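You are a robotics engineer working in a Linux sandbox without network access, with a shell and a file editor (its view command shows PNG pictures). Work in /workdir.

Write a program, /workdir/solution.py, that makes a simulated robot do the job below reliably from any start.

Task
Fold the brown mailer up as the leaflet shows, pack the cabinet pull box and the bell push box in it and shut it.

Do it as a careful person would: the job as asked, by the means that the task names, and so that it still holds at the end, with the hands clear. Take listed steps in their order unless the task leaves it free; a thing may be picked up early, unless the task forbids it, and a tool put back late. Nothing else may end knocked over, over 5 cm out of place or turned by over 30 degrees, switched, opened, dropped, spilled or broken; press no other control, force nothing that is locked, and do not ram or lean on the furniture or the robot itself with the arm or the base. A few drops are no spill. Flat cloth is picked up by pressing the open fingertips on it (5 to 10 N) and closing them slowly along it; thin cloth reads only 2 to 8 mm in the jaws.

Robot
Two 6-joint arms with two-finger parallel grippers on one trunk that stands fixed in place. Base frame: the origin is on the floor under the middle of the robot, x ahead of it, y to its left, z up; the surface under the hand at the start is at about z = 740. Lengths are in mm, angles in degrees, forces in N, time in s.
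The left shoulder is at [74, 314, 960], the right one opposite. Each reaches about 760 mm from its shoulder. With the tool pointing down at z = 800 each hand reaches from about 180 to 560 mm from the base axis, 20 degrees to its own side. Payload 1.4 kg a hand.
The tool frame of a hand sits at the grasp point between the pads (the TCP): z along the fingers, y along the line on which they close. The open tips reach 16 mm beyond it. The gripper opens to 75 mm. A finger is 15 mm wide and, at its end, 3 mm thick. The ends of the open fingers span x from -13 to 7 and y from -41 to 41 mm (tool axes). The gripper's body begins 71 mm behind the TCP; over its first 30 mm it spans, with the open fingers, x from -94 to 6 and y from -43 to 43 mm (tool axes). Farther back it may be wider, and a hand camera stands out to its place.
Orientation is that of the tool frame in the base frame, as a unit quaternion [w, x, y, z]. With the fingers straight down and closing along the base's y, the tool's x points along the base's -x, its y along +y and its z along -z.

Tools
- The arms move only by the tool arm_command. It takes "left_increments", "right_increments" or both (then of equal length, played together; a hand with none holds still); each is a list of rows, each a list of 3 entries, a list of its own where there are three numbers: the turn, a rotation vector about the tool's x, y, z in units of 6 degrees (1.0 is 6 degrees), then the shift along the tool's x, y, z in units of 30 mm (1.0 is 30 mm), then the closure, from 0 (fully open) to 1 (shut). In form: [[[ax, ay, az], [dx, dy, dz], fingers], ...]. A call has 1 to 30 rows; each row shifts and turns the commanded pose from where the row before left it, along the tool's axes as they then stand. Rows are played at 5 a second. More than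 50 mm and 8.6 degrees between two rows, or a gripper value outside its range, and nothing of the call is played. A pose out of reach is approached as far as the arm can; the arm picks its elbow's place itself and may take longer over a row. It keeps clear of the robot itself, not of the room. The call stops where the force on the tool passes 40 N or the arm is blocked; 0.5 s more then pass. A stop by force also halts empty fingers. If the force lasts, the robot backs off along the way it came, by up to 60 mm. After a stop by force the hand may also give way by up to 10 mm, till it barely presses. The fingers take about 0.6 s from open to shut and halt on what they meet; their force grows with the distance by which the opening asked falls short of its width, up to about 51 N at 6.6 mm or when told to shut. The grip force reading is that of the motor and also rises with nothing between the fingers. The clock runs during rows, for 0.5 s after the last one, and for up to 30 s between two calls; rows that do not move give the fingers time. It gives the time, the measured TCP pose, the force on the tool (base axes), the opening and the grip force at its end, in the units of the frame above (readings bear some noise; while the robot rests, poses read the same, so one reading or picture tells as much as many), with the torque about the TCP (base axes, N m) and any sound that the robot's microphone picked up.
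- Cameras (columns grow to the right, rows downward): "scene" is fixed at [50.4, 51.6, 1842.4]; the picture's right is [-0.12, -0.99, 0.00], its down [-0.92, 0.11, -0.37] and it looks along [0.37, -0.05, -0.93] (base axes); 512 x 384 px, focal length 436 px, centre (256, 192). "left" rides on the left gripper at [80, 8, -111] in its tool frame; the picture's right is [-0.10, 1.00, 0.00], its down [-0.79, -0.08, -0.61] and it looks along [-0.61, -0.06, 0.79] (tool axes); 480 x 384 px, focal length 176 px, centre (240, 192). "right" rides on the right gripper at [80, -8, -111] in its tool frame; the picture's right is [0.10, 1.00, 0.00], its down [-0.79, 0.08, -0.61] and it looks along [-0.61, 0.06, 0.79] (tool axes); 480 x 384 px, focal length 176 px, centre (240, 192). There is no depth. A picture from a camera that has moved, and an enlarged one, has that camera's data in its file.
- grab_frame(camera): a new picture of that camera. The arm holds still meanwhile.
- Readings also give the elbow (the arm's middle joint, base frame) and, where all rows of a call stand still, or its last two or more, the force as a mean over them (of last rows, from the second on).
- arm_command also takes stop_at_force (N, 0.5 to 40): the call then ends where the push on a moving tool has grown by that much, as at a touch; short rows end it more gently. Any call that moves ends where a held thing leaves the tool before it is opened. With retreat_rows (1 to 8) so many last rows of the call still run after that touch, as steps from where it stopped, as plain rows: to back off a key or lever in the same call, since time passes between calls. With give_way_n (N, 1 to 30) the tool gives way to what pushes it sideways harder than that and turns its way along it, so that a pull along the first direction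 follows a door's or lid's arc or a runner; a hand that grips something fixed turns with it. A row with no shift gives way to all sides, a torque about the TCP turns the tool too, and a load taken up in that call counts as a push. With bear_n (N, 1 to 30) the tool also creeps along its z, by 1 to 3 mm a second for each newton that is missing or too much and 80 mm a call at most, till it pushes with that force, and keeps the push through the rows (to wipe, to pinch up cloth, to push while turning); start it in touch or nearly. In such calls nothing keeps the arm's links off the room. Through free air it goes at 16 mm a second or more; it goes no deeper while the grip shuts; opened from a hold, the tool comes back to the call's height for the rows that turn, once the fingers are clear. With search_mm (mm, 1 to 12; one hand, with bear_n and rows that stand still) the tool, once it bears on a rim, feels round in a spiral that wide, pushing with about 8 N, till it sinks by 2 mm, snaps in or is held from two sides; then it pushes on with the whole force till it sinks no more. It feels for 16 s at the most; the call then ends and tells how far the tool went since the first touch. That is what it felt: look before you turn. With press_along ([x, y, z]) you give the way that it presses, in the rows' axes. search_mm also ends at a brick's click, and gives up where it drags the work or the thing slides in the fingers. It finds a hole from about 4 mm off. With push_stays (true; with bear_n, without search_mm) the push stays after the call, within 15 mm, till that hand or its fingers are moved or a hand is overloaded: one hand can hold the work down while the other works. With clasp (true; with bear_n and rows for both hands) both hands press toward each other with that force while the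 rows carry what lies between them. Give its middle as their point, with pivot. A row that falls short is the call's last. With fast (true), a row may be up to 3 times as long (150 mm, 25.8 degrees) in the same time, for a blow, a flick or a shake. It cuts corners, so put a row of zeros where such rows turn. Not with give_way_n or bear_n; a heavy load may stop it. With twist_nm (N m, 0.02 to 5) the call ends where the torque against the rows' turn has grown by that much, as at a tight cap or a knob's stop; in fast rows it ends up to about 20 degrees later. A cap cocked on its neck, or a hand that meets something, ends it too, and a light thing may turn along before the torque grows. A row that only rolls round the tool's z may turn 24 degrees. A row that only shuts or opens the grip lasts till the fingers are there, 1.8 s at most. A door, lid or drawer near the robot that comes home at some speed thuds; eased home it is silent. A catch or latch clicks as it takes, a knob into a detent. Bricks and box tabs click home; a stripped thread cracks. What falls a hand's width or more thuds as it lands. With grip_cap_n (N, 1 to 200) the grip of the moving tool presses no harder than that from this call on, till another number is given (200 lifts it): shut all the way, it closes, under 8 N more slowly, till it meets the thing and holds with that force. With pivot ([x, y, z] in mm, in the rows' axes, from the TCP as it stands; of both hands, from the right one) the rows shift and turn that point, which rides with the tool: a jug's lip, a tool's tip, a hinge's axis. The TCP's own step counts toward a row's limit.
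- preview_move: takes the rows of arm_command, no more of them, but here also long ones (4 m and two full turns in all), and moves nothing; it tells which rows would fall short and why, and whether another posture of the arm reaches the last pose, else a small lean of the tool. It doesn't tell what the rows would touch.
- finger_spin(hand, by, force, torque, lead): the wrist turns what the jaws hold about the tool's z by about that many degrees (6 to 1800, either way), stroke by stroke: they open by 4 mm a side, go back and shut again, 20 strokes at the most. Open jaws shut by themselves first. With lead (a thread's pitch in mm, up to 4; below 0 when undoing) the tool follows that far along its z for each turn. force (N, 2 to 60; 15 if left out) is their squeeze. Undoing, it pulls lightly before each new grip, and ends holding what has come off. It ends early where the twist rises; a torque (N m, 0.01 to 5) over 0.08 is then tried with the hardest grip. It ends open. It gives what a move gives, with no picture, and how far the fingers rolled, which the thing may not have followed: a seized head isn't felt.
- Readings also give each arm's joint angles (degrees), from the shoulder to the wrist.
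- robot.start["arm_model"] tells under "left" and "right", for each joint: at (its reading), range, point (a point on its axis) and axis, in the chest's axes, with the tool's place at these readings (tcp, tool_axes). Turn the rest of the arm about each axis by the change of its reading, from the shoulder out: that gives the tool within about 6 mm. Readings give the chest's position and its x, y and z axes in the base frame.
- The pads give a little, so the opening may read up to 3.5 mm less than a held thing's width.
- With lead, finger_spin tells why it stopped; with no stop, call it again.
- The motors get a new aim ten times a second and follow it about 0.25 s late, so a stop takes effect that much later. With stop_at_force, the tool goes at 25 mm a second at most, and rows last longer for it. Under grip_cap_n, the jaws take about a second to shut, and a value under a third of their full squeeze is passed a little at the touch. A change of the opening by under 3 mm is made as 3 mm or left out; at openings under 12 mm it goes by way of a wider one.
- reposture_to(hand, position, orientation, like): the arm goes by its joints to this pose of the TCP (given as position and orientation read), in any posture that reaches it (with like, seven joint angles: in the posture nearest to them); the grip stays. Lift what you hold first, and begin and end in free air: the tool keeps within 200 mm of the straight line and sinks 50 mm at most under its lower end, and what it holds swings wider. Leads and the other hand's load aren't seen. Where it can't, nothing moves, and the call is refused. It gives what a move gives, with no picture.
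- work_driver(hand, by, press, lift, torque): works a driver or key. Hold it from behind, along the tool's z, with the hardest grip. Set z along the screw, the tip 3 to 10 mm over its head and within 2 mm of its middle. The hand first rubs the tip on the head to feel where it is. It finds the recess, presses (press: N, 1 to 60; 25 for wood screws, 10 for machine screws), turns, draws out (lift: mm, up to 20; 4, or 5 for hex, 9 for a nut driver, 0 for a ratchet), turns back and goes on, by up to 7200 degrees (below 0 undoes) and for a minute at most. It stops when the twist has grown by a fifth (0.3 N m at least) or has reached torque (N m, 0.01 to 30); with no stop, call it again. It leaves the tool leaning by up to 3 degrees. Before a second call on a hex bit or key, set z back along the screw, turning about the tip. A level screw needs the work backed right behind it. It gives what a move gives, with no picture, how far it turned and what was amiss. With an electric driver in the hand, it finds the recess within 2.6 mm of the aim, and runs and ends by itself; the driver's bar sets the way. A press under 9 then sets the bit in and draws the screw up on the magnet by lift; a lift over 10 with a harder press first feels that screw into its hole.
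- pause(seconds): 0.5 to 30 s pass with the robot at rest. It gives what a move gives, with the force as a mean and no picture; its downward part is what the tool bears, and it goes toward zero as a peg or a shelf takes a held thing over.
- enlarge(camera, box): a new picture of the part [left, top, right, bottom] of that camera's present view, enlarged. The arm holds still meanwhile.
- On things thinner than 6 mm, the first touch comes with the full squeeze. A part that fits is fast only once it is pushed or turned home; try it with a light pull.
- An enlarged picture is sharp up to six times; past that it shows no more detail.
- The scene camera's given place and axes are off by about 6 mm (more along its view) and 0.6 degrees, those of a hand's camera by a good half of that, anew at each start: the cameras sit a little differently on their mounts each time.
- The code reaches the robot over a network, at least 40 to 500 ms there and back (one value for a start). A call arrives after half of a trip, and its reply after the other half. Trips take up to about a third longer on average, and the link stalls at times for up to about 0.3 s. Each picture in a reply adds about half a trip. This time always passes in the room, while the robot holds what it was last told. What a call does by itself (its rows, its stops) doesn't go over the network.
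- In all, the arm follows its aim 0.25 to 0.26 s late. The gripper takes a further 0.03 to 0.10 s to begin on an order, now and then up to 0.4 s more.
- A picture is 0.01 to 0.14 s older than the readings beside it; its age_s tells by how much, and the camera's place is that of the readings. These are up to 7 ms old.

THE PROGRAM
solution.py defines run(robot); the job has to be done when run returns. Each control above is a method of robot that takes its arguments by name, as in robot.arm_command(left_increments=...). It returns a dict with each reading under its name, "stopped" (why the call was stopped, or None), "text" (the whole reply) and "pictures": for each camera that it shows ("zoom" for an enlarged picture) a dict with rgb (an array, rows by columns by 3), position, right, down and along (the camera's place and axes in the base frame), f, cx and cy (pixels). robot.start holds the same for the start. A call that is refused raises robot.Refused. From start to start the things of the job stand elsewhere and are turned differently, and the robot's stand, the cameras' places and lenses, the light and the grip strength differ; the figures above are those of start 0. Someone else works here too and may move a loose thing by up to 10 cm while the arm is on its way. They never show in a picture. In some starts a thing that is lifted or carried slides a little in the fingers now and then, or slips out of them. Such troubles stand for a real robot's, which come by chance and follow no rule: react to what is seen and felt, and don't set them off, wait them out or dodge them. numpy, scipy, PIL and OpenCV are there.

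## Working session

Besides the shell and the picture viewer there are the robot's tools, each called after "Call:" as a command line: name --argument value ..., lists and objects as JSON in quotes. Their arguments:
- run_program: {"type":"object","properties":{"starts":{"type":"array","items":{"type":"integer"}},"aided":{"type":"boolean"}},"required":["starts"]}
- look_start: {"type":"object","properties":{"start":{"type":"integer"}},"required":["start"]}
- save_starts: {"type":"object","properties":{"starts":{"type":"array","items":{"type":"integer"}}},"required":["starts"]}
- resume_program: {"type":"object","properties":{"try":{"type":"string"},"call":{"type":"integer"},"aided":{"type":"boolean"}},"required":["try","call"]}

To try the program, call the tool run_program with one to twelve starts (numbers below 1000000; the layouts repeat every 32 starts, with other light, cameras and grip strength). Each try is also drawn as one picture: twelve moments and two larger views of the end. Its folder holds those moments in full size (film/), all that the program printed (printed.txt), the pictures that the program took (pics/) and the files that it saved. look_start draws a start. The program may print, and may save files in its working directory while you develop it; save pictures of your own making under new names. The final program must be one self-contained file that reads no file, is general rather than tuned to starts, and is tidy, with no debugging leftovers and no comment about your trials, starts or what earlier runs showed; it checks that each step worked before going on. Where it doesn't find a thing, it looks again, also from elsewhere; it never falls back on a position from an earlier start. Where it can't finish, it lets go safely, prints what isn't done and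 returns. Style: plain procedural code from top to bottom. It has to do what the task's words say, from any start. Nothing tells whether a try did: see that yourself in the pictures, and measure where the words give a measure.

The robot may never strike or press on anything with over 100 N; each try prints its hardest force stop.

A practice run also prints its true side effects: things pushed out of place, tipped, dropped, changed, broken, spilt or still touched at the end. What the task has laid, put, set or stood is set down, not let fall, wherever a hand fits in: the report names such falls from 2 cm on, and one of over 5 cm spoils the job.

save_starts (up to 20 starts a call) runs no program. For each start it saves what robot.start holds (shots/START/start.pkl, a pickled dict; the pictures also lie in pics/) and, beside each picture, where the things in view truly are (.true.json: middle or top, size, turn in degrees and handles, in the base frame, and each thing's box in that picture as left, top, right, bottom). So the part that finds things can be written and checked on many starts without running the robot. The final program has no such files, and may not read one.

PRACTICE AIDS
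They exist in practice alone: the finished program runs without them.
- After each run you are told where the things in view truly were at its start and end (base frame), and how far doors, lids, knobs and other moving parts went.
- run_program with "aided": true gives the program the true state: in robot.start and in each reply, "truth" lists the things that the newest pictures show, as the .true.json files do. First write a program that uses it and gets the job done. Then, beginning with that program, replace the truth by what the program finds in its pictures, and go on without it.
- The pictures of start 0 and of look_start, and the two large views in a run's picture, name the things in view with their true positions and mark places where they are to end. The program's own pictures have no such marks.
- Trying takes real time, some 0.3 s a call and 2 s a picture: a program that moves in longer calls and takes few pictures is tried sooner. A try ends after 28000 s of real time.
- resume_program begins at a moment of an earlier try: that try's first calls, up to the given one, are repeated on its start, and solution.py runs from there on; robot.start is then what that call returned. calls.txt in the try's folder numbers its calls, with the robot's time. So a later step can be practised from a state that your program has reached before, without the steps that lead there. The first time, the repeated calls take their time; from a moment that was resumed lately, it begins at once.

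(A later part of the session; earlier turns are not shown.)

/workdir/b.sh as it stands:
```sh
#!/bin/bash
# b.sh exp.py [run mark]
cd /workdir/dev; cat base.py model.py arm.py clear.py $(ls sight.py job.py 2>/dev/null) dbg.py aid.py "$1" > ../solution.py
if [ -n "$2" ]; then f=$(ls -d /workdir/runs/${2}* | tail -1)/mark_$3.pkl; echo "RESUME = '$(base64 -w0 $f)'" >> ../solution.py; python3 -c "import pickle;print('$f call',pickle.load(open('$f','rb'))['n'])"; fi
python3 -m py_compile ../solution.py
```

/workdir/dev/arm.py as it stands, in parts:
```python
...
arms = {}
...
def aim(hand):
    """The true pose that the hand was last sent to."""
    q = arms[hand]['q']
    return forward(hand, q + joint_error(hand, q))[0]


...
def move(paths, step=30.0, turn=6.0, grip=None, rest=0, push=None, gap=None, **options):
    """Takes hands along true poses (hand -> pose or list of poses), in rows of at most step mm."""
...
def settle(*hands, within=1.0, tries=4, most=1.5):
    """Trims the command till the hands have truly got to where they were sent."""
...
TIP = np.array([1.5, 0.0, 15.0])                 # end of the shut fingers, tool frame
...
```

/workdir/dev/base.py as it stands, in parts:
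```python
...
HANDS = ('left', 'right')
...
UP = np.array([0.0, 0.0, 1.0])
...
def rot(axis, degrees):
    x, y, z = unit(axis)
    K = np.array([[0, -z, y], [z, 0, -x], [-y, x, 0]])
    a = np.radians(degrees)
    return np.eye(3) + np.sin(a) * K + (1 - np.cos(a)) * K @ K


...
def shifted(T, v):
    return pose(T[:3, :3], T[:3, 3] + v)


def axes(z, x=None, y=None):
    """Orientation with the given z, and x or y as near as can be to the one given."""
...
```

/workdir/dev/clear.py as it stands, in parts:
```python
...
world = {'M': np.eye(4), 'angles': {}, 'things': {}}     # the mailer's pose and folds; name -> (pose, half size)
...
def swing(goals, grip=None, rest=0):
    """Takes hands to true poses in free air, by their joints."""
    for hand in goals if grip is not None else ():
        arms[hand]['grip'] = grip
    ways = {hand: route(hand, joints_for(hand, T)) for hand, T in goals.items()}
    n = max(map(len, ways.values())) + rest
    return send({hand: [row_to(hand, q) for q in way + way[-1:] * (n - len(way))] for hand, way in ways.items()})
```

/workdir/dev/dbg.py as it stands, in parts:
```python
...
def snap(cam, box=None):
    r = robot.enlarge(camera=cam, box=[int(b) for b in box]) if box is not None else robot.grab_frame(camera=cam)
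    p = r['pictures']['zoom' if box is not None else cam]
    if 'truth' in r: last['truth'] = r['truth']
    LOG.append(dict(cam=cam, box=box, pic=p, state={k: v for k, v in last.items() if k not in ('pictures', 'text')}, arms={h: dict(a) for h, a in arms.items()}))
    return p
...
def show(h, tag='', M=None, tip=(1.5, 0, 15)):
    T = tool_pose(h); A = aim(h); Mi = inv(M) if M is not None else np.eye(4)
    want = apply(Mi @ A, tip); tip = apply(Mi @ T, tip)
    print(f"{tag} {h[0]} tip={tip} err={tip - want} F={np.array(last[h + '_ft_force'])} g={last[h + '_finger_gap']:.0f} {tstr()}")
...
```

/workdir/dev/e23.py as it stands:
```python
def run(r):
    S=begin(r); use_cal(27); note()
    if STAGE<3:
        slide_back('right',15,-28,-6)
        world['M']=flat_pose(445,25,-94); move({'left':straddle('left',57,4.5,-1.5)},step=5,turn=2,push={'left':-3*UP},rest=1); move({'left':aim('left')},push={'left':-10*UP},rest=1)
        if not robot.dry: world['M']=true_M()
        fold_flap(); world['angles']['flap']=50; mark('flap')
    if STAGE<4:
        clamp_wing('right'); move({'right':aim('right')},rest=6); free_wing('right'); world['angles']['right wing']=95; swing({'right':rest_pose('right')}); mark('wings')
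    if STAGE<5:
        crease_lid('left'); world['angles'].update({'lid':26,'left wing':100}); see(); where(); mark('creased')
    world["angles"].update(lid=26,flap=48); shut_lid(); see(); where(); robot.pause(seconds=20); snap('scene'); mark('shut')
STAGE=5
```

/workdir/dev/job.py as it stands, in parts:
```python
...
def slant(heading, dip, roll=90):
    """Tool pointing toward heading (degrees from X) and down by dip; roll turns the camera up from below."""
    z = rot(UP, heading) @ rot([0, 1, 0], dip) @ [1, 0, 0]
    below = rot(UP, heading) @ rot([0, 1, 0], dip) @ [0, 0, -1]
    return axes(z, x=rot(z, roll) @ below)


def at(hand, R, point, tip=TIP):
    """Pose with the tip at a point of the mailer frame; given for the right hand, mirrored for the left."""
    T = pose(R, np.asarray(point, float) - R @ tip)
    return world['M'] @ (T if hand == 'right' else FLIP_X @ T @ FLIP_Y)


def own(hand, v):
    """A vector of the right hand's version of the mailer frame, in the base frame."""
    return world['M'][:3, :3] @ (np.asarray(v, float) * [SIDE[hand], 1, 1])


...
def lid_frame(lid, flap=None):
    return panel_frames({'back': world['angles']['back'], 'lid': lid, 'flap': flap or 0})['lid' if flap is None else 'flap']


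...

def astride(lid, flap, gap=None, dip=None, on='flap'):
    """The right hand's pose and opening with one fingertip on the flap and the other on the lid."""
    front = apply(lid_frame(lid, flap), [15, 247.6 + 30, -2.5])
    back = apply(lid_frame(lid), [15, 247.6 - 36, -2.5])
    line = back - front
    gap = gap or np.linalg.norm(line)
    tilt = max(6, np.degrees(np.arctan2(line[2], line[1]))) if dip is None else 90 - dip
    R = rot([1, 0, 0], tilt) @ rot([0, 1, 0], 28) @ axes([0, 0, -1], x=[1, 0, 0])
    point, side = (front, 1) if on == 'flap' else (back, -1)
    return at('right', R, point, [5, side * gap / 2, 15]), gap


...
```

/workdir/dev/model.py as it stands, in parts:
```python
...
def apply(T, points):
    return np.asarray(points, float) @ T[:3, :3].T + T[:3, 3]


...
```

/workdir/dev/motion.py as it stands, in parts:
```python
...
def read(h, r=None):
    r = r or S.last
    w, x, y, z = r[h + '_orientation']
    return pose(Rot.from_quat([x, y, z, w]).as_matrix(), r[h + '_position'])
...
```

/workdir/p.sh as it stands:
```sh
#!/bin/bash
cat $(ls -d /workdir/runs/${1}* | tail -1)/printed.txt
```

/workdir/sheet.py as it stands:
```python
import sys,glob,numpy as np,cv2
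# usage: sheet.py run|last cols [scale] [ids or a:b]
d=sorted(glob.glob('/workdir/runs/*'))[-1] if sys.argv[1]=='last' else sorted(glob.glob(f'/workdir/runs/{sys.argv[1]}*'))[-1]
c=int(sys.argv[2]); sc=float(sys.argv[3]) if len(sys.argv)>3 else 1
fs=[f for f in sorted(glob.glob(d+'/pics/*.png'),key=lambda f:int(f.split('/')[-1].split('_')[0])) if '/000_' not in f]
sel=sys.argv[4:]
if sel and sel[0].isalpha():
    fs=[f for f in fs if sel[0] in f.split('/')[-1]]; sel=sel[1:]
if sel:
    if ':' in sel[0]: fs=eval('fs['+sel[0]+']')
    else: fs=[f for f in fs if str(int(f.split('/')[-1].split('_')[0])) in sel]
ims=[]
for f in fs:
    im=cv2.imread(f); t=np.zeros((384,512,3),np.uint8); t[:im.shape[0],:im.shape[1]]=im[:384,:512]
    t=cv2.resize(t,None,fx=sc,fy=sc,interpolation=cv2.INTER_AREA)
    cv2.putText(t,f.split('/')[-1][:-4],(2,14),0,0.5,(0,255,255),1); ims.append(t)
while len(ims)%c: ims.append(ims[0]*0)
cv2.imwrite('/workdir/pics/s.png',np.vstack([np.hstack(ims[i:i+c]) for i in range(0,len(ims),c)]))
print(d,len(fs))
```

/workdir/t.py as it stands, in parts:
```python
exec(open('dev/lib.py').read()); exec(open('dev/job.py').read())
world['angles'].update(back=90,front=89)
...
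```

Call:
resume_program --try "047_start27" --call 560 --aided true

```text
start 27: the program ran to its end; ended at 1082 s after 46 calls; force stops 0; side effects: none; picture: runs/050_start27/film.png
truly, at the start (base frame, mm): brown mailer middle [400.0, 18.0, 741.0], turned -85.0 degrees; cabinet pull box middle [483.0, 303.0, 750.0], turned 154.0 degrees; brown mailer inside top [404.0, 18.0, 743.0], turned -85.0 degrees; bell push box middle [556.0, -218.0, 750.0], turned -144.0 degrees; brown mailer left inner wall middle [384.0, 223.0, 741.0], turned to 0.0 degrees (shut 90.0, open 0.0); brown mailer right inner wall middle [417.0, -186.0, 741.0], turned to 0.0 degrees (shut 90.0, open 0.0); brown mailer left wall top middle [387.0, 186.0, 741.0], turned to 0.0 degrees (shut 90.0, open 0.0); brown mailer right wall top middle [414.0, -150.0, 741.0], turned to 0.0 degrees (shut 90.0, open 0.0); leaflet middle [755.0, -404.0, 873.0], turned -91.0 degrees; brown mailer left outer wall middle [390.0, 150.0, 741.0], turned to 0.0 degrees (shut 90.0, open 0.0); brown mailer right front ear middle [317.0, -112.0, 741.0], turned to -0.0 degrees (shut 90.0, open 0.0)
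truly, at the end (base frame, mm): brown mailer middle [460.0, 2.0, 741.0], turned -86.0 degrees; cabinet pull box middle [494.0, 7.0, 753.0], turned 93.0 degrees; brown mailer inside top [464.0, 2.0, 743.0], turned -86.0 degrees; bell push box middle [446.0, -3.0, 753.0], turned -87.0 degrees; brown mailer left wall top middle [454.0, 97.0, 809.0], turned to 85.3 degrees (shut 90.0, open 0.0); brown mailer left lid wing middle [451.0, 83.0, 822.0], turned to 103.2 degrees (shut 90.0, open 0.0); brown mailer left outer wall middle [454.0, 100.0, 775.0], turned to 89.6 degrees (shut 90.0, open 0.0); brown mailer left inner wall middle [455.0, 93.0, 776.0], turned to 94.1 degrees (shut 90.0, open 0.0); brown mailer right wall top middle [466.0, -93.0, 809.0], turned to 89.0 degrees (shut 90.0, open 0.0); brown mailer right lid wing middle [462.0, -81.0, 822.0], turned to 99.7 degrees (shut 90.0, open 0.0); brown mailer right outer wall middle [466.0, -96.0, 775.0], turned to 89.6 degrees (shut 90.0, open 0.0); brown mailer tuck flap middle [391.0, -2.0, 872.0], turned to 40.7 degrees (shut 90.0, open 0.0); brown mailer front wall middle [399.0, -2.0, 775.0], turned to 90.8 degrees (shut 90.0, open 0.0); brown mailer lid middle [471.0, 3.0, 842.0], turned to 55.0 degrees (shut 90.0, open 0.0)
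truly, parts that move: brown mailer left inner wall turns from 90 (shut) to 0 (open) degrees: 0 at the start, 0 to 94.1 on the way, 94.1 at the end; brown mailer right inner wall turns from 90 (shut) to 0 (open) degrees: 0 at the start, 0 to 90.3 on the way, 90.3 at the end; brown mailer left wall top turns from 90 (shut) to 0 (open) degrees: 0 at the start, 0 to 85.3 on the way, 85.3 at the end; brown mailer right wall top turns from 90 (shut) to 0 (open) degrees: 0 at the start, 0 to 89.1 on the way, 89 at the end; brown mailer left outer wall turns from 90 (shut) to 0 (open) degrees: 0 at the start, 0 to 89.6 on the way, 89.6 at the end; brown mailer right front ear turns from 90 (shut) to 0 (open) degrees: -0 at the start, -0 to 89.6 on the way, 89.6 at the end; brown mailer left lid wing turns from 90 (shut) to 0 (open) degrees: 103.5 at the start, 103.2 to 103.5 on the way, 103.2 at the end; brown mailer right lid wing turns from 90 (shut) to 0 (open) degrees: 99.8 at the start, 99.7 to 99.8 on the way, 99.7 at the end
7 -3.  -4.7] F=[6.8 2.4 1.5] g=58 451,0,741,-90,0 back=91 flap=50 front=90 LI=94 LO=90 LT=85 LW=103 lid=50 RI=90 RO=90 RT=89 RW=100
stop l tip=[ 2.4 72.8 46.7] err=[-0.6  4.8 -5.3] F=[ 8.9 -2.1 -1. ] g=0 451,0,741,-90,0 back=91 flap=51 front=90 LI=94 LO=90 LT=85 LW=103 lid=50 RI=90 RO=90 RT=89 RW=100
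tuck (49, 72) 56 r tip=[ 16.5 -32.8 129.4] err=[ 4.6 -5.4 -7.2] F=[2.4 1.  1.5] g=58 451,0,741,-90,0 back=91 flap=60 front=90 LI=94 LO=90 LT=85 LW=103 lid=54 RI=90 RO=90 RT=89 RW=100
tuck (51, 88) 51 r tip=[ 14.  -25.5 125.1] err=[ 2.1  1.8 -0.2] F=[-4.6 -3.2  0.6] g=52 456,2,741,-90,0 back=91 flap=75 front=90 LI=94 LO=90 LT=85 LW=103 lid=54 RI=90 RO=90 RT=89 RW=100
tuck (53, 103) 45 r tip=[ 13.6 -28.3 117.2] err=[ 1.6 -2.4 -0.1] F=[1.3 1.3 3.4] g=47 458,3,741,-89,0 back=91 flap=80 front=90 LI=94 LO=90 LT=85 LW=103 lid=57 RI=90 RO=90 RT=89 RW=100
tuck (55, 118) 39 r tip=[ 14.4 -34.8 108. ] err=[  2.5 -10.7  -5. ] F=[2.1 2.1 2.1] g=39 461,2,741,-88,0 back=91 flap=70 front=90 LI=94 LO=90 LT=85 LW=103 lid=65 RI=90 RO=90 RT=89 RW=100
tuck (62, 118) 39 r tip=[ 16.4 -36.3  97.9] err=[ 4.5 -7.2 -4.2] F=[-6.8 -2.2  0.7] g=39 463,2,741,-87,0 back=91 flap=70 front=90 LI=94 LO=90 LT=85 LW=103 lid=70 RI=90 RO=90 RT=89 RW=100
tuck (70, 110) 42 r tip=[ 16.5 -38.4  85.9] err=[ 4.5 -3.3 -3.3] F=[-6.6 -4.1  1.5] g=42 464,2,741,-87,0 back=91 flap=68 front=90 LI=94 LO=90 LT=85 LW=103 lid=77 RI=90 RO=90 RT=89 RW=100
open r tip=[ 15.5 -53.6  81.9] err=[ 3.6 -1.5 -3.3] F=[-4.  -2.8  0.1] g=75 463,2,741,-87,0 back=91 flap=51 front=90 LO=90 LT=85 LW=103 lid=74 RFE=90 RO=90 RT=89 RW=100
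down r tip=[ 15.1 -59.1  65.4] err=[ 3.2 -0.4  2.2] F=[-6.8 -3.6  7.3] g=75 462,2,741,-86,0 back=91 flap=42 front=90 LO=90 LT=85 LW=103 lid=86 RFE=90 RO=90 RT=89 RW=100
home r tip=[ 16.2 -60.1  62.9] err=[ 4.2 -1.4 -0.3] F=[-2.2 -0.3 15.8] g=75 462,2,741,-86,0 back=91 flap=33 front=90 LO=90 LT=85 LW=103 lid=87 RFE=90 RO=90 RT=89 RW=100
home r tip=[ 19.1 -62.6  59.9] err=[ 7.1 -3.9 -3.3] F=[-4.  -0.8 21.7] g=75 462,2,741,-86,0 back=91 flap=31 front=91 LO=90 LT=85 LW=103 lid=87 RFE=90 RO=90 RT=89 RW=100
off r tip=[ 15.  -79.1 128.1] err=[ 3.1 -0.4 -5.2] F=[ 0.3 -0.9 -3. ] g=75 460,2,741,-86,0 back=91 flap=41 front=91 LO=90 LT=85 LW=103 lid=55 RFE=90 RO=90 RT=89 RW=100
see 460,2,741,-86,0 flap=41 front=91 LO=90 LT=85 LW=103 lid=55 RFE=90 RO=90 RT=89 RW=100
    bell push box [  4.1 -13.8  11.5] -1 0
[shut call 606 t=1061] 460,2,741,-86,0 flap=41 front=91 LO=90 LT=85 LW=103 lid=55 RFE=90 RO=90 RT=89 RW=100
```

```bash
cd /workdir && ./p.sh | cut -c1-200 | sed 's/ LI=94//; s/ LO=90//; s/ LT=85//; s/ RI=90//; s/ RO=90//; s/ RT=89//; s/ LFE=90//; s/ RFE=90//' | head -7; python3 sheet.py last 3 1.0
```

```text
tipped r tip=[ 16.6 -29.6 144. ] err=[ 4.7 -3.  -4.7] F=[6.8 2.4 1.5] g=58 451,0,741,-90,0 back=91 flap=50 front=90 LW=103 lid=50 RW=100
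stop l tip=[ 2.4 72.8 46.7] err=[-0.6  4.8 -5.3] F=[ 8.9 -2.1 -1. ] g=0 451,0,741,-90,0 back=91 flap=51 front=90 LW=103 lid=50 RW=100
tuck (49, 72) 56 r tip=[ 16.5 -32.8 129.4] err=[ 4.6 -5.4 -7.2] F=[2.4 1.  1.5] g=58 451,0,741,-90,0 back=91 flap=60 front=90 LW=103 lid=54 RW=100
tuck (51, 88) 51 r tip=[ 14.  -25.5 125.1] err=[ 2.1  1.8 -0.2] F=[-4.6 -3.2  0.6] g=52 456,2,741,-90,0 back=91 flap=75 front=90 LW=103 lid=54 RW=100
tuck (53, 103) 45 r tip=[ 13.6 -28.3 117.2] err=[ 1.6 -2.4 -0.1] F=[1.3 1.3 3.4] g=47 458,3,741,-89,0 back=91 flap=80 front=90 LW=103 lid=57 RW=100
tuck (55, 118) 39 r tip=[ 14.4 -34.8 108. ] err=[  2.5 -10.7  -5. ] F=[2.1 2.1 2.1] g=39 461,2,741,-88,0 back=91 flap=70 front=90 LW=103 lid=65 RW=100
tuck (62, 118) 39 r tip=[ 16.4 -36.3  97.9] err=[ 4.5 -7.2 -4.2] F=[-6.8 -2.2  0.7] g=39 463,2,741,-87,0 back=91 flap=70 front=90 LW=103 lid=70 RW=100
/workdir/runs/050_start27 6
```

```bash
cd /workdir
python3 - <<'EOF'
s=open('dev/job.py').read()
c=s.index("def astride")
s=s[:c]+'''def astride(point, finger, gap, dip):
    """The right hand's pose with its lower (1) or upper (-1) fingertip at a point, pointing toward the lid's hinge."""
    R = rot([1, 0, 0], 90 - dip) @ rot([0, 1, 0], 28) @ axes([0, 0, -1], x=[1, 0, 0])
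    return at('right', R, point, [5, finger * gap / 2, 15])


def shut_lid():
    lid, flap = world['angles']['lid'], world['angles']['flap']
    stop = lambda y, z: at('left', slant(180, 38, 0), [-3, y, z])
    nudge = lambda lid, flap: astride(apply(lid_frame(lid, flap), [8, 247.6 + 32, -2.5]), 1, 37, 55)
    press = lambda lid, dip: astride(apply(lid_frame(lid), [8, 247.6 - 32, -2.5]), -1, 75, dip)
    for hand in HANDS:
        arms[hand]['tip'] = TIP
    swing({'right': shifted(nudge(lid, flap), 45 * UP)}, grip=1 - 37 / 75)
    move({'right': shifted(nudge(lid, flap), 8 * UP)}, step=12, rest=1)
    settle('right')
    move({'right': [nudge(*w) for w in np.linspace((lid, flap), (45, flap + 8), 4)]}, step=6, push={'right': -1 * UP}, rest=1); show('right', 'tipped', world['M'])
    lid, flap = 45, flap + 8
    world['angles'].update(lid=lid, flap=flap)
    swing({'left': stop(90, 100)}, grip=1)
    move({'left': stop(76, 52)}, step=12, rest=1)
    settle('left')
    move({'left': stop(68, 52)}, step=3, rest=1, push={'left': own('left', [0, -1, 0])}); show('left', 'stop', world['M'])
    for goal, force, down in (((46, 72), 3, 0), ((48, 88), 5, 0), ((51, 103), 7, 1), ((54, 116), 8, 2), ((62, 116), 8, 3), ((69, 112), 7, 3)):
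        way = np.linspace((lid, flap), goal, 3)[1:]
        lid, flap = goal
        back = own('right', [0, force, 0])
        move({'right': [nudge(*w) for w in way], 'left': [aim('left')] * 2}, step=5, rest=2, push={'right': back - down * UP, 'left': -0.8 * back})
        show('right', f'tuck {goal}', world['M']); show('left', '     ', world['M'])
    world['angles'].update(lid=lid, flap=flap)
    snap('left'); snap('right'); snap('scene')
    move({'right': nudge(70, 104), 'left': aim('left')}, step=3, push={'right': -3 * UP, 'left': 0 * UP}, rest=1); show('right', 'eased', world['M'])
    move({'right': press(72, 68)}, step=3, gap=75, rest=2); show('right', 'open', world['M'])
    move({'right': [press(80, 72), press(90, 75)]}, step=5, push={'right': -4 * UP}, rest=2); show('right', 'down', world['M'])
    for f in (10, 18):
        move({'right': aim('right')}, push={'right': -f * UP}, rest=10); show('right', 'home', world['M'])
    move({'right': aim('right')}, push={'right': 0 * UP})
    move({'right': shifted(aim('right'), own('right', [0, -20, 70]))}, step=8, rest=5); show('right', 'off', world['M'])
    move({'left': [stop(80, 60), stop(85, 120)]}, step=15)
'''
open('dev/job.py','w').write(s)
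EOF
cat > p.sh <<'EOF'
#!/bin/bash
cat $(ls -d /workdir/runs/${1}* | tail -1)/printed.txt
EOF
cat > q.sh <<'EOF'
#!/bin/bash
./p.sh $1 | cut -c1-220 | sed -E 's/ (LI|LO|LT|RI|RO|RT|LFE|RFE|LBE|RBE|front|back)=(8[5-9]|9[0-4])//g'
EOF
chmod +x q.sh; ./b.sh e23.py 047 creased && python3 dry.py 27 | grep -E '!!|dry|reach|Error'| cut -c1-120
```

```text
/workdir/runs/047_start27/mark_creased.pkl call 560
  !! call 5 panels {'l:lid': 3}
  !! call 7 arms,plate,jl,jr [ 14. 114.  41.  57.]  
  !! call 8 panels {'l:lid': -1}
  !! call 8 arms,plate,jl,jr [ -0. 112.  40.  56.]  
  !! call 9 panels {'l:lid': -5}
  !! call 9 arms,plate,jl,jr [  1. 110.  39.  56.]  
  !! call 10 panels {'l:lid': -5}
  !! call 10 arms,plate,jl,jr [  0. 110.  38.  56.]  
  !! call 11 panels {'l:lid': -5}
  !! call 11 arms,plate,jl,jr [ -0. 110.  38.  54.]  
  !! call 12 panels {'l:lid': -2}
  !! call 12 arms,plate,jl,jr [  6. 110.  39.  52.]  
dry ok, t= 1062.9
```

Call:
resume_program --try "047_start27" --call 560 --aided true

```text
start 27: the program ran to its end; ended at 1071 s after 35 calls; force stops 0; side effects: none; picture: runs/051_start27/film.png
truly, at the start (base frame, mm): brown mailer middle [400.0, 18.0, 741.0], turned -85.0 degrees; cabinet pull box middle [483.0, 303.0, 750.0], turned 154.0 degrees; brown mailer inside top [404.0, 18.0, 743.0], turned -85.0 degrees; bell push box middle [556.0, -218.0, 750.0], turned -144.0 degrees; brown mailer left inner wall middle [384.0, 223.0, 741.0], turned to 0.0 degrees (shut 90.0, open 0.0); brown mailer right inner wall middle [417.0, -186.0, 741.0], turned to 0.0 degrees (shut 90.0, open 0.0); brown mailer left wall top middle [387.0, 186.0, 741.0], turned to 0.0 degrees (shut 90.0, open 0.0); brown mailer right wall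 top middle [414.0, -150.0, 741.0], turned to 0.0 degrees (shut 90.0, open 0.0); leaflet middle [755.0, -404.0, 873.0], turned -91.0 degrees; brown mailer left outer wall middle [390.0, 150.0, 741.0], turned to 0.0 degrees (shut 90.0, open 0.0); brown mailer right front ear middle [317.0, -112.0, 741.0], turned to -0.0 degrees (shut 90.0, open 0.0)
truly, at the end (base frame, mm): brown mailer middle [453.0, -5.0, 741.0], turned -82.0 degrees; brown mailer left wall top middle [441.0, 89.0, 809.0], turned to 85.3 degrees (shut 90.0, open 0.0); brown mailer right wall top middle [466.0, -100.0, 809.0], turned to 89.0 degrees (shut 90.0, open 0.0); brown mailer left outer wall middle [440.0, 92.0, 775.0], turned to 89.6 degrees (shut 90.0, open 0.0); brown mailer left inner wall middle [441.0, 85.0, 776.0], turned to 94.1 degrees (shut 90.0, open 0.0); brown mailer right outer wall middle [466.0, -103.0, 775.0], turned to 89.6 degrees (shut 90.0, open 0.0); brown mailer left lid wing middle [444.0, 76.0, 782.0], turned to 102.7 degrees (shut 90.0, open 0.0); brown mailer right inner wall middle [465.0, -96.0, 776.0], turned to 90.4 degrees (shut 90.0, open 0.0); brown mailer left back ear middle [474.0, 93.0, 773.0], turned to 89.6 degrees (shut 90.0, open 0.0); brown mailer front wall middle [392.0, -13.0, 775.0], turned to 89.4 degrees (shut 90.0, open 0.0); brown mailer lid middle [454.0, -5.0, 806.0], turned to 91.5 degrees (shut 90.0, open 0.0)
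truly, parts that move: brown mailer left inner wall turns from 90 (shut) to 0 (open) degrees: 0 at the start, 0 to 94.1 on the way, 94.1 at the end; brown mailer right inner wall turns from 90 (shut) to 0 (open) degrees: 0 at the start, 0 to 90.4 on the way, 90.4 at the end; brown mailer left wall top turns from 90 (shut) to 0 (open) degrees: 0 at the start, 0 to 85.3 on the way, 85.3 at the end; brown mailer right wall top turns from 90 (shut) to 0 (open) degrees: 0 at the start, 0 to 89.1 on the way, 89 at the end; brown mailer left outer wall turns from 90 (shut) to 0 (open) degrees: 0 at the start, 0 to 89.6 on the way, 89.6 at the end; brown mailer right front ear turns from 90 (shut) to 0 (open) degrees: -0 at the start, -0 to 89.5 on the way, 89.5 at the end; brown mailer left lid wing turns from 90 (shut) to 0 (open) degrees: 103.5 at the start, 102.7 to 103.5 on the way, 102.7 at the end; brown mailer right lid wing turns from 90 (shut) to 0 (open) degrees: 99.8 at the start, 99.7 to 99.8 on the way, 99.7 at the end
90 LI=94 LO=90 LT=85 LW=103 lid=42 RI=90 RO=90 RT=89 RW=100
tuck (54, 116) r tip=[  2.1 -12.9 152.8] err=[-2.8 15.8 34.8] F=[-12.8  -2.9  13.2] g=37 449,0,743,-89,2 back=90 flap=115 front=90 LI=94 LO=90 LT=85 LW=103 lid=46 RI=90 RO=90 RT=89 RW=100
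      l tip=[ 3.9 67.4 48.3] err=[ 0.9 -0.6 -3.7] F=[9.9 0.2 1.5] g=0 449,0,743,-89,2 back=90 flap=115 front=90 LI=94 LO=90 LT=85 LW=103 lid=46 RI=90 RO=90 RT=89 RW=100
tuck (62, 116) r tip=[ 10.1 -32.5 101.7] err=[ 5.1  0.5 -1.4] F=[-5.6  0.2  5.3] g=37 455,-4,741,-85,0 back=91 flap=113 front=90 LI=94 LO=90 LT=85 LW=103 lid=70 RI=90 RO=90 RT=89 RW=100
      l tip=[ 5.1 67.  50.5] err=[ 2.1 -1.  -1.5] F=[10.9  0.4  2.6] g=0 455,-4,741,-85,0 back=91 flap=113 front=90 LI=94 LO=90 LT=85 LW=103 lid=70 RI=90 RO=90 RT=89 RW=100
tuck (69, 112) r tip=[ 11.4 -37.9  86.5] err=[ 6.5 -0.4 -3.1] F=[-4.9  0.2  4.6] g=37 455,-5,741,-84,0 back=91 flap=103 front=90 LI=94 LO=90 LT=85 LW=103 lid=78 RI=90 RO=90 RT=89 RW=100
      l tip=[ 4.7 67.4 50.6] err=[ 1.7 -0.6 -1.4] F=[4.3 0.5 1.3] g=0 455,-5,741,-84,0 back=91 flap=103 front=90 LI=94 LO=90 LT=85 LW=103 lid=78 RI=90 RO=90 RT=89 RW=100
eased r tip=[ 13.5 -48.3  75.2] err=[  8.6  -6.2 -13. ] F=[2.4 0.2 2.6] g=37 453,-5,741,-82,0 back=91 flap=99 front=90 LBE=90 LO=90 LT=85 LW=103 lid=79 RFE=90 RI=90 RO=90 RT=89 RW=100
open r tip=[ 10.7 -64.9  72.1] err=[  5.8  -8.9 -11.7] F=[-4.3 -3.2  0.1] g=75 453,-5,741,-82,0 back=91 flap=98 front=90 LBE=90 LO=90 LT=85 LW=103 lid=80 RFE=90 RI=90 RO=90 RT=89 RW=100
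down r tip=[ 10.5 -67.3  56.9] err=[ 5.6 -5.  -4.4] F=[-4.4 -4.1  5. ] g=75 453,-5,741,-82,0 back=91 flap=88 front=89 LBE=90 LO=90 LT=85 LW=103 lid=91 RFE=90 RI=90 RO=90 RT=89 RW=100
home r tip=[ 11.1 -68.3  55.4] err=[ 6.2 -5.9 -6. ] F=[-0.2  0.7 11.8] g=75 453,-5,741,-82,0 back=91 flap=88 front=89 LBE=90 LO=90 LT=85 LW=103 lid=91 RFE=90 RI=90 RO=90 RT=89 RW=100
home r tip=[ 12.9 -70.5  53.7] err=[ 8.  -8.1 -7.6] F=[-2.5  0.2 17.8] g=75 453,-5,741,-82,0 back=91 flap=88 front=89 LBE=90 LO=90 LT=85 LW=103 lid=91 RFE=90 RI=90 RO=90 RT=89 RW=100
off r tip=[  4.6 -83.3 129.5] err=[-0.3 -1.  -1.8] F=[ 0.2 -1.3 -3.8] g=75 453,-5,741,-82,0 back=91 flap=88 front=89 LBE=90 LO=90 LT=85 LW=103 lid=92 RFE=90 RI=90 RO=90 RT=89 RW=100
see 453,-5,741,-82,0 flap=88 front=89 LBE=90 LO=90 LT=85 LW=103 lid=92 RFE=90 RI=90 RO=90 RT=89 RW=100
    bell push box [  4.1 -12.7  11.5] 0 0
[shut call 595 t=1050] 453,-5,741,-82,0 flap=88 front=89 LBE=90 LO=90 LT=85 LW=103 lid=92 RFE=90 RI=90 RO=90 RT=89 RW=100
```

```bash
cd /workdir && ./q.sh | head -12; python3 sheet.py last 3 1.0
```

```text
tipped r tip=[  8.3 -41.1 158. ] err=[ 3.4 -0.8 -1.6] F=[5.  2.8 1.9] g=37 451,0,741,-90,0 flap=50 LW=103 lid=47 RW=100
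stop l tip=[ 2.7 70.  48.5] err=[-0.3  2.  -3.5] F=[ 4.5  0.6 -0.1] g=0 450,0,741,-90,0 flap=52 LW=103 lid=46 RW=100
tuck (46, 72) r tip=[  4.2 -27.7 165.4] err=[-0.7 11.6 16.3] F=[-1.4 -0.5  5.3] g=37 449,0,741,-89,0 flap=59 LW=103 lid=42 RW=100
      l tip=[ 3.1 66.4 48.5] err=[ 0.1 -1.6 -3.5] F=[ 4.4  0.  -0.5] g=0 449,0,741,-89,0 flap=59 LW=103 lid=42 RW=100
tuck (48, 88) r tip=[  2.1 -21.6 162.4] err=[-2.8 15.1 24.9] F=[-5.1 -2.1  7.7] g=37 448,0,741,-89,0 flap=75 LW=103 lid=42 RW=100
      l tip=[ 3.4 65.7 48.3] err=[ 0.4 -2.3 -3.7] F=[10.2 -0.6  0.7] g=0 448,0,741,-89,0 flap=75 LW=103 lid=42 RW=100
tuck (51, 103) r tip=[  2.5 -16.7 156.1] err=[-2.4 16.4 29.7] F=[-8.4 -1.4 10.1] g=37 448,0,741,-89,0 flap=107 LW=103 lid=42 RW=100
      l tip=[ 3.9 64.2 47.9] err=[ 0.9 -3.8 -4.1] F=[9.9 1.1 2.7] g=0 448,0,741,-89,0 flap=107 LW=103 lid=42 RW=100
tuck (54, 116) r tip=[  2.1 -12.9 152.8] err=[-2.8 15.8 34.8] F=[-12.8  -2.9  13.2] g=37 449,0,743,-89,2 flap=115 LW=103 lid=46 RW=100
      l tip=[ 3.9 67.4 48.3] err=[ 0.9 -0.6 -3.7] F=[9.9 0.2 1.5] g=0 449,0,743,-89,2 flap=115 LW=103 lid=46 RW=100
tuck (62, 116) r tip=[ 10.1 -32.5 101.7] err=[ 5.1  0.5 -1.4] F=[-5.6  0.2  5.3] g=37 455,-4,741,-85,0 flap=113 LW=103 lid=70 RW=100
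      l tip=[ 5.1 67.  50.5] err=[ 2.1 -1.  -1.5] F=[10.9  0.4  2.6] g=0 455,-4,741,-85,0 flap=113 LW=103 lid=70 RW=100
/workdir/runs/051_start27 6
```

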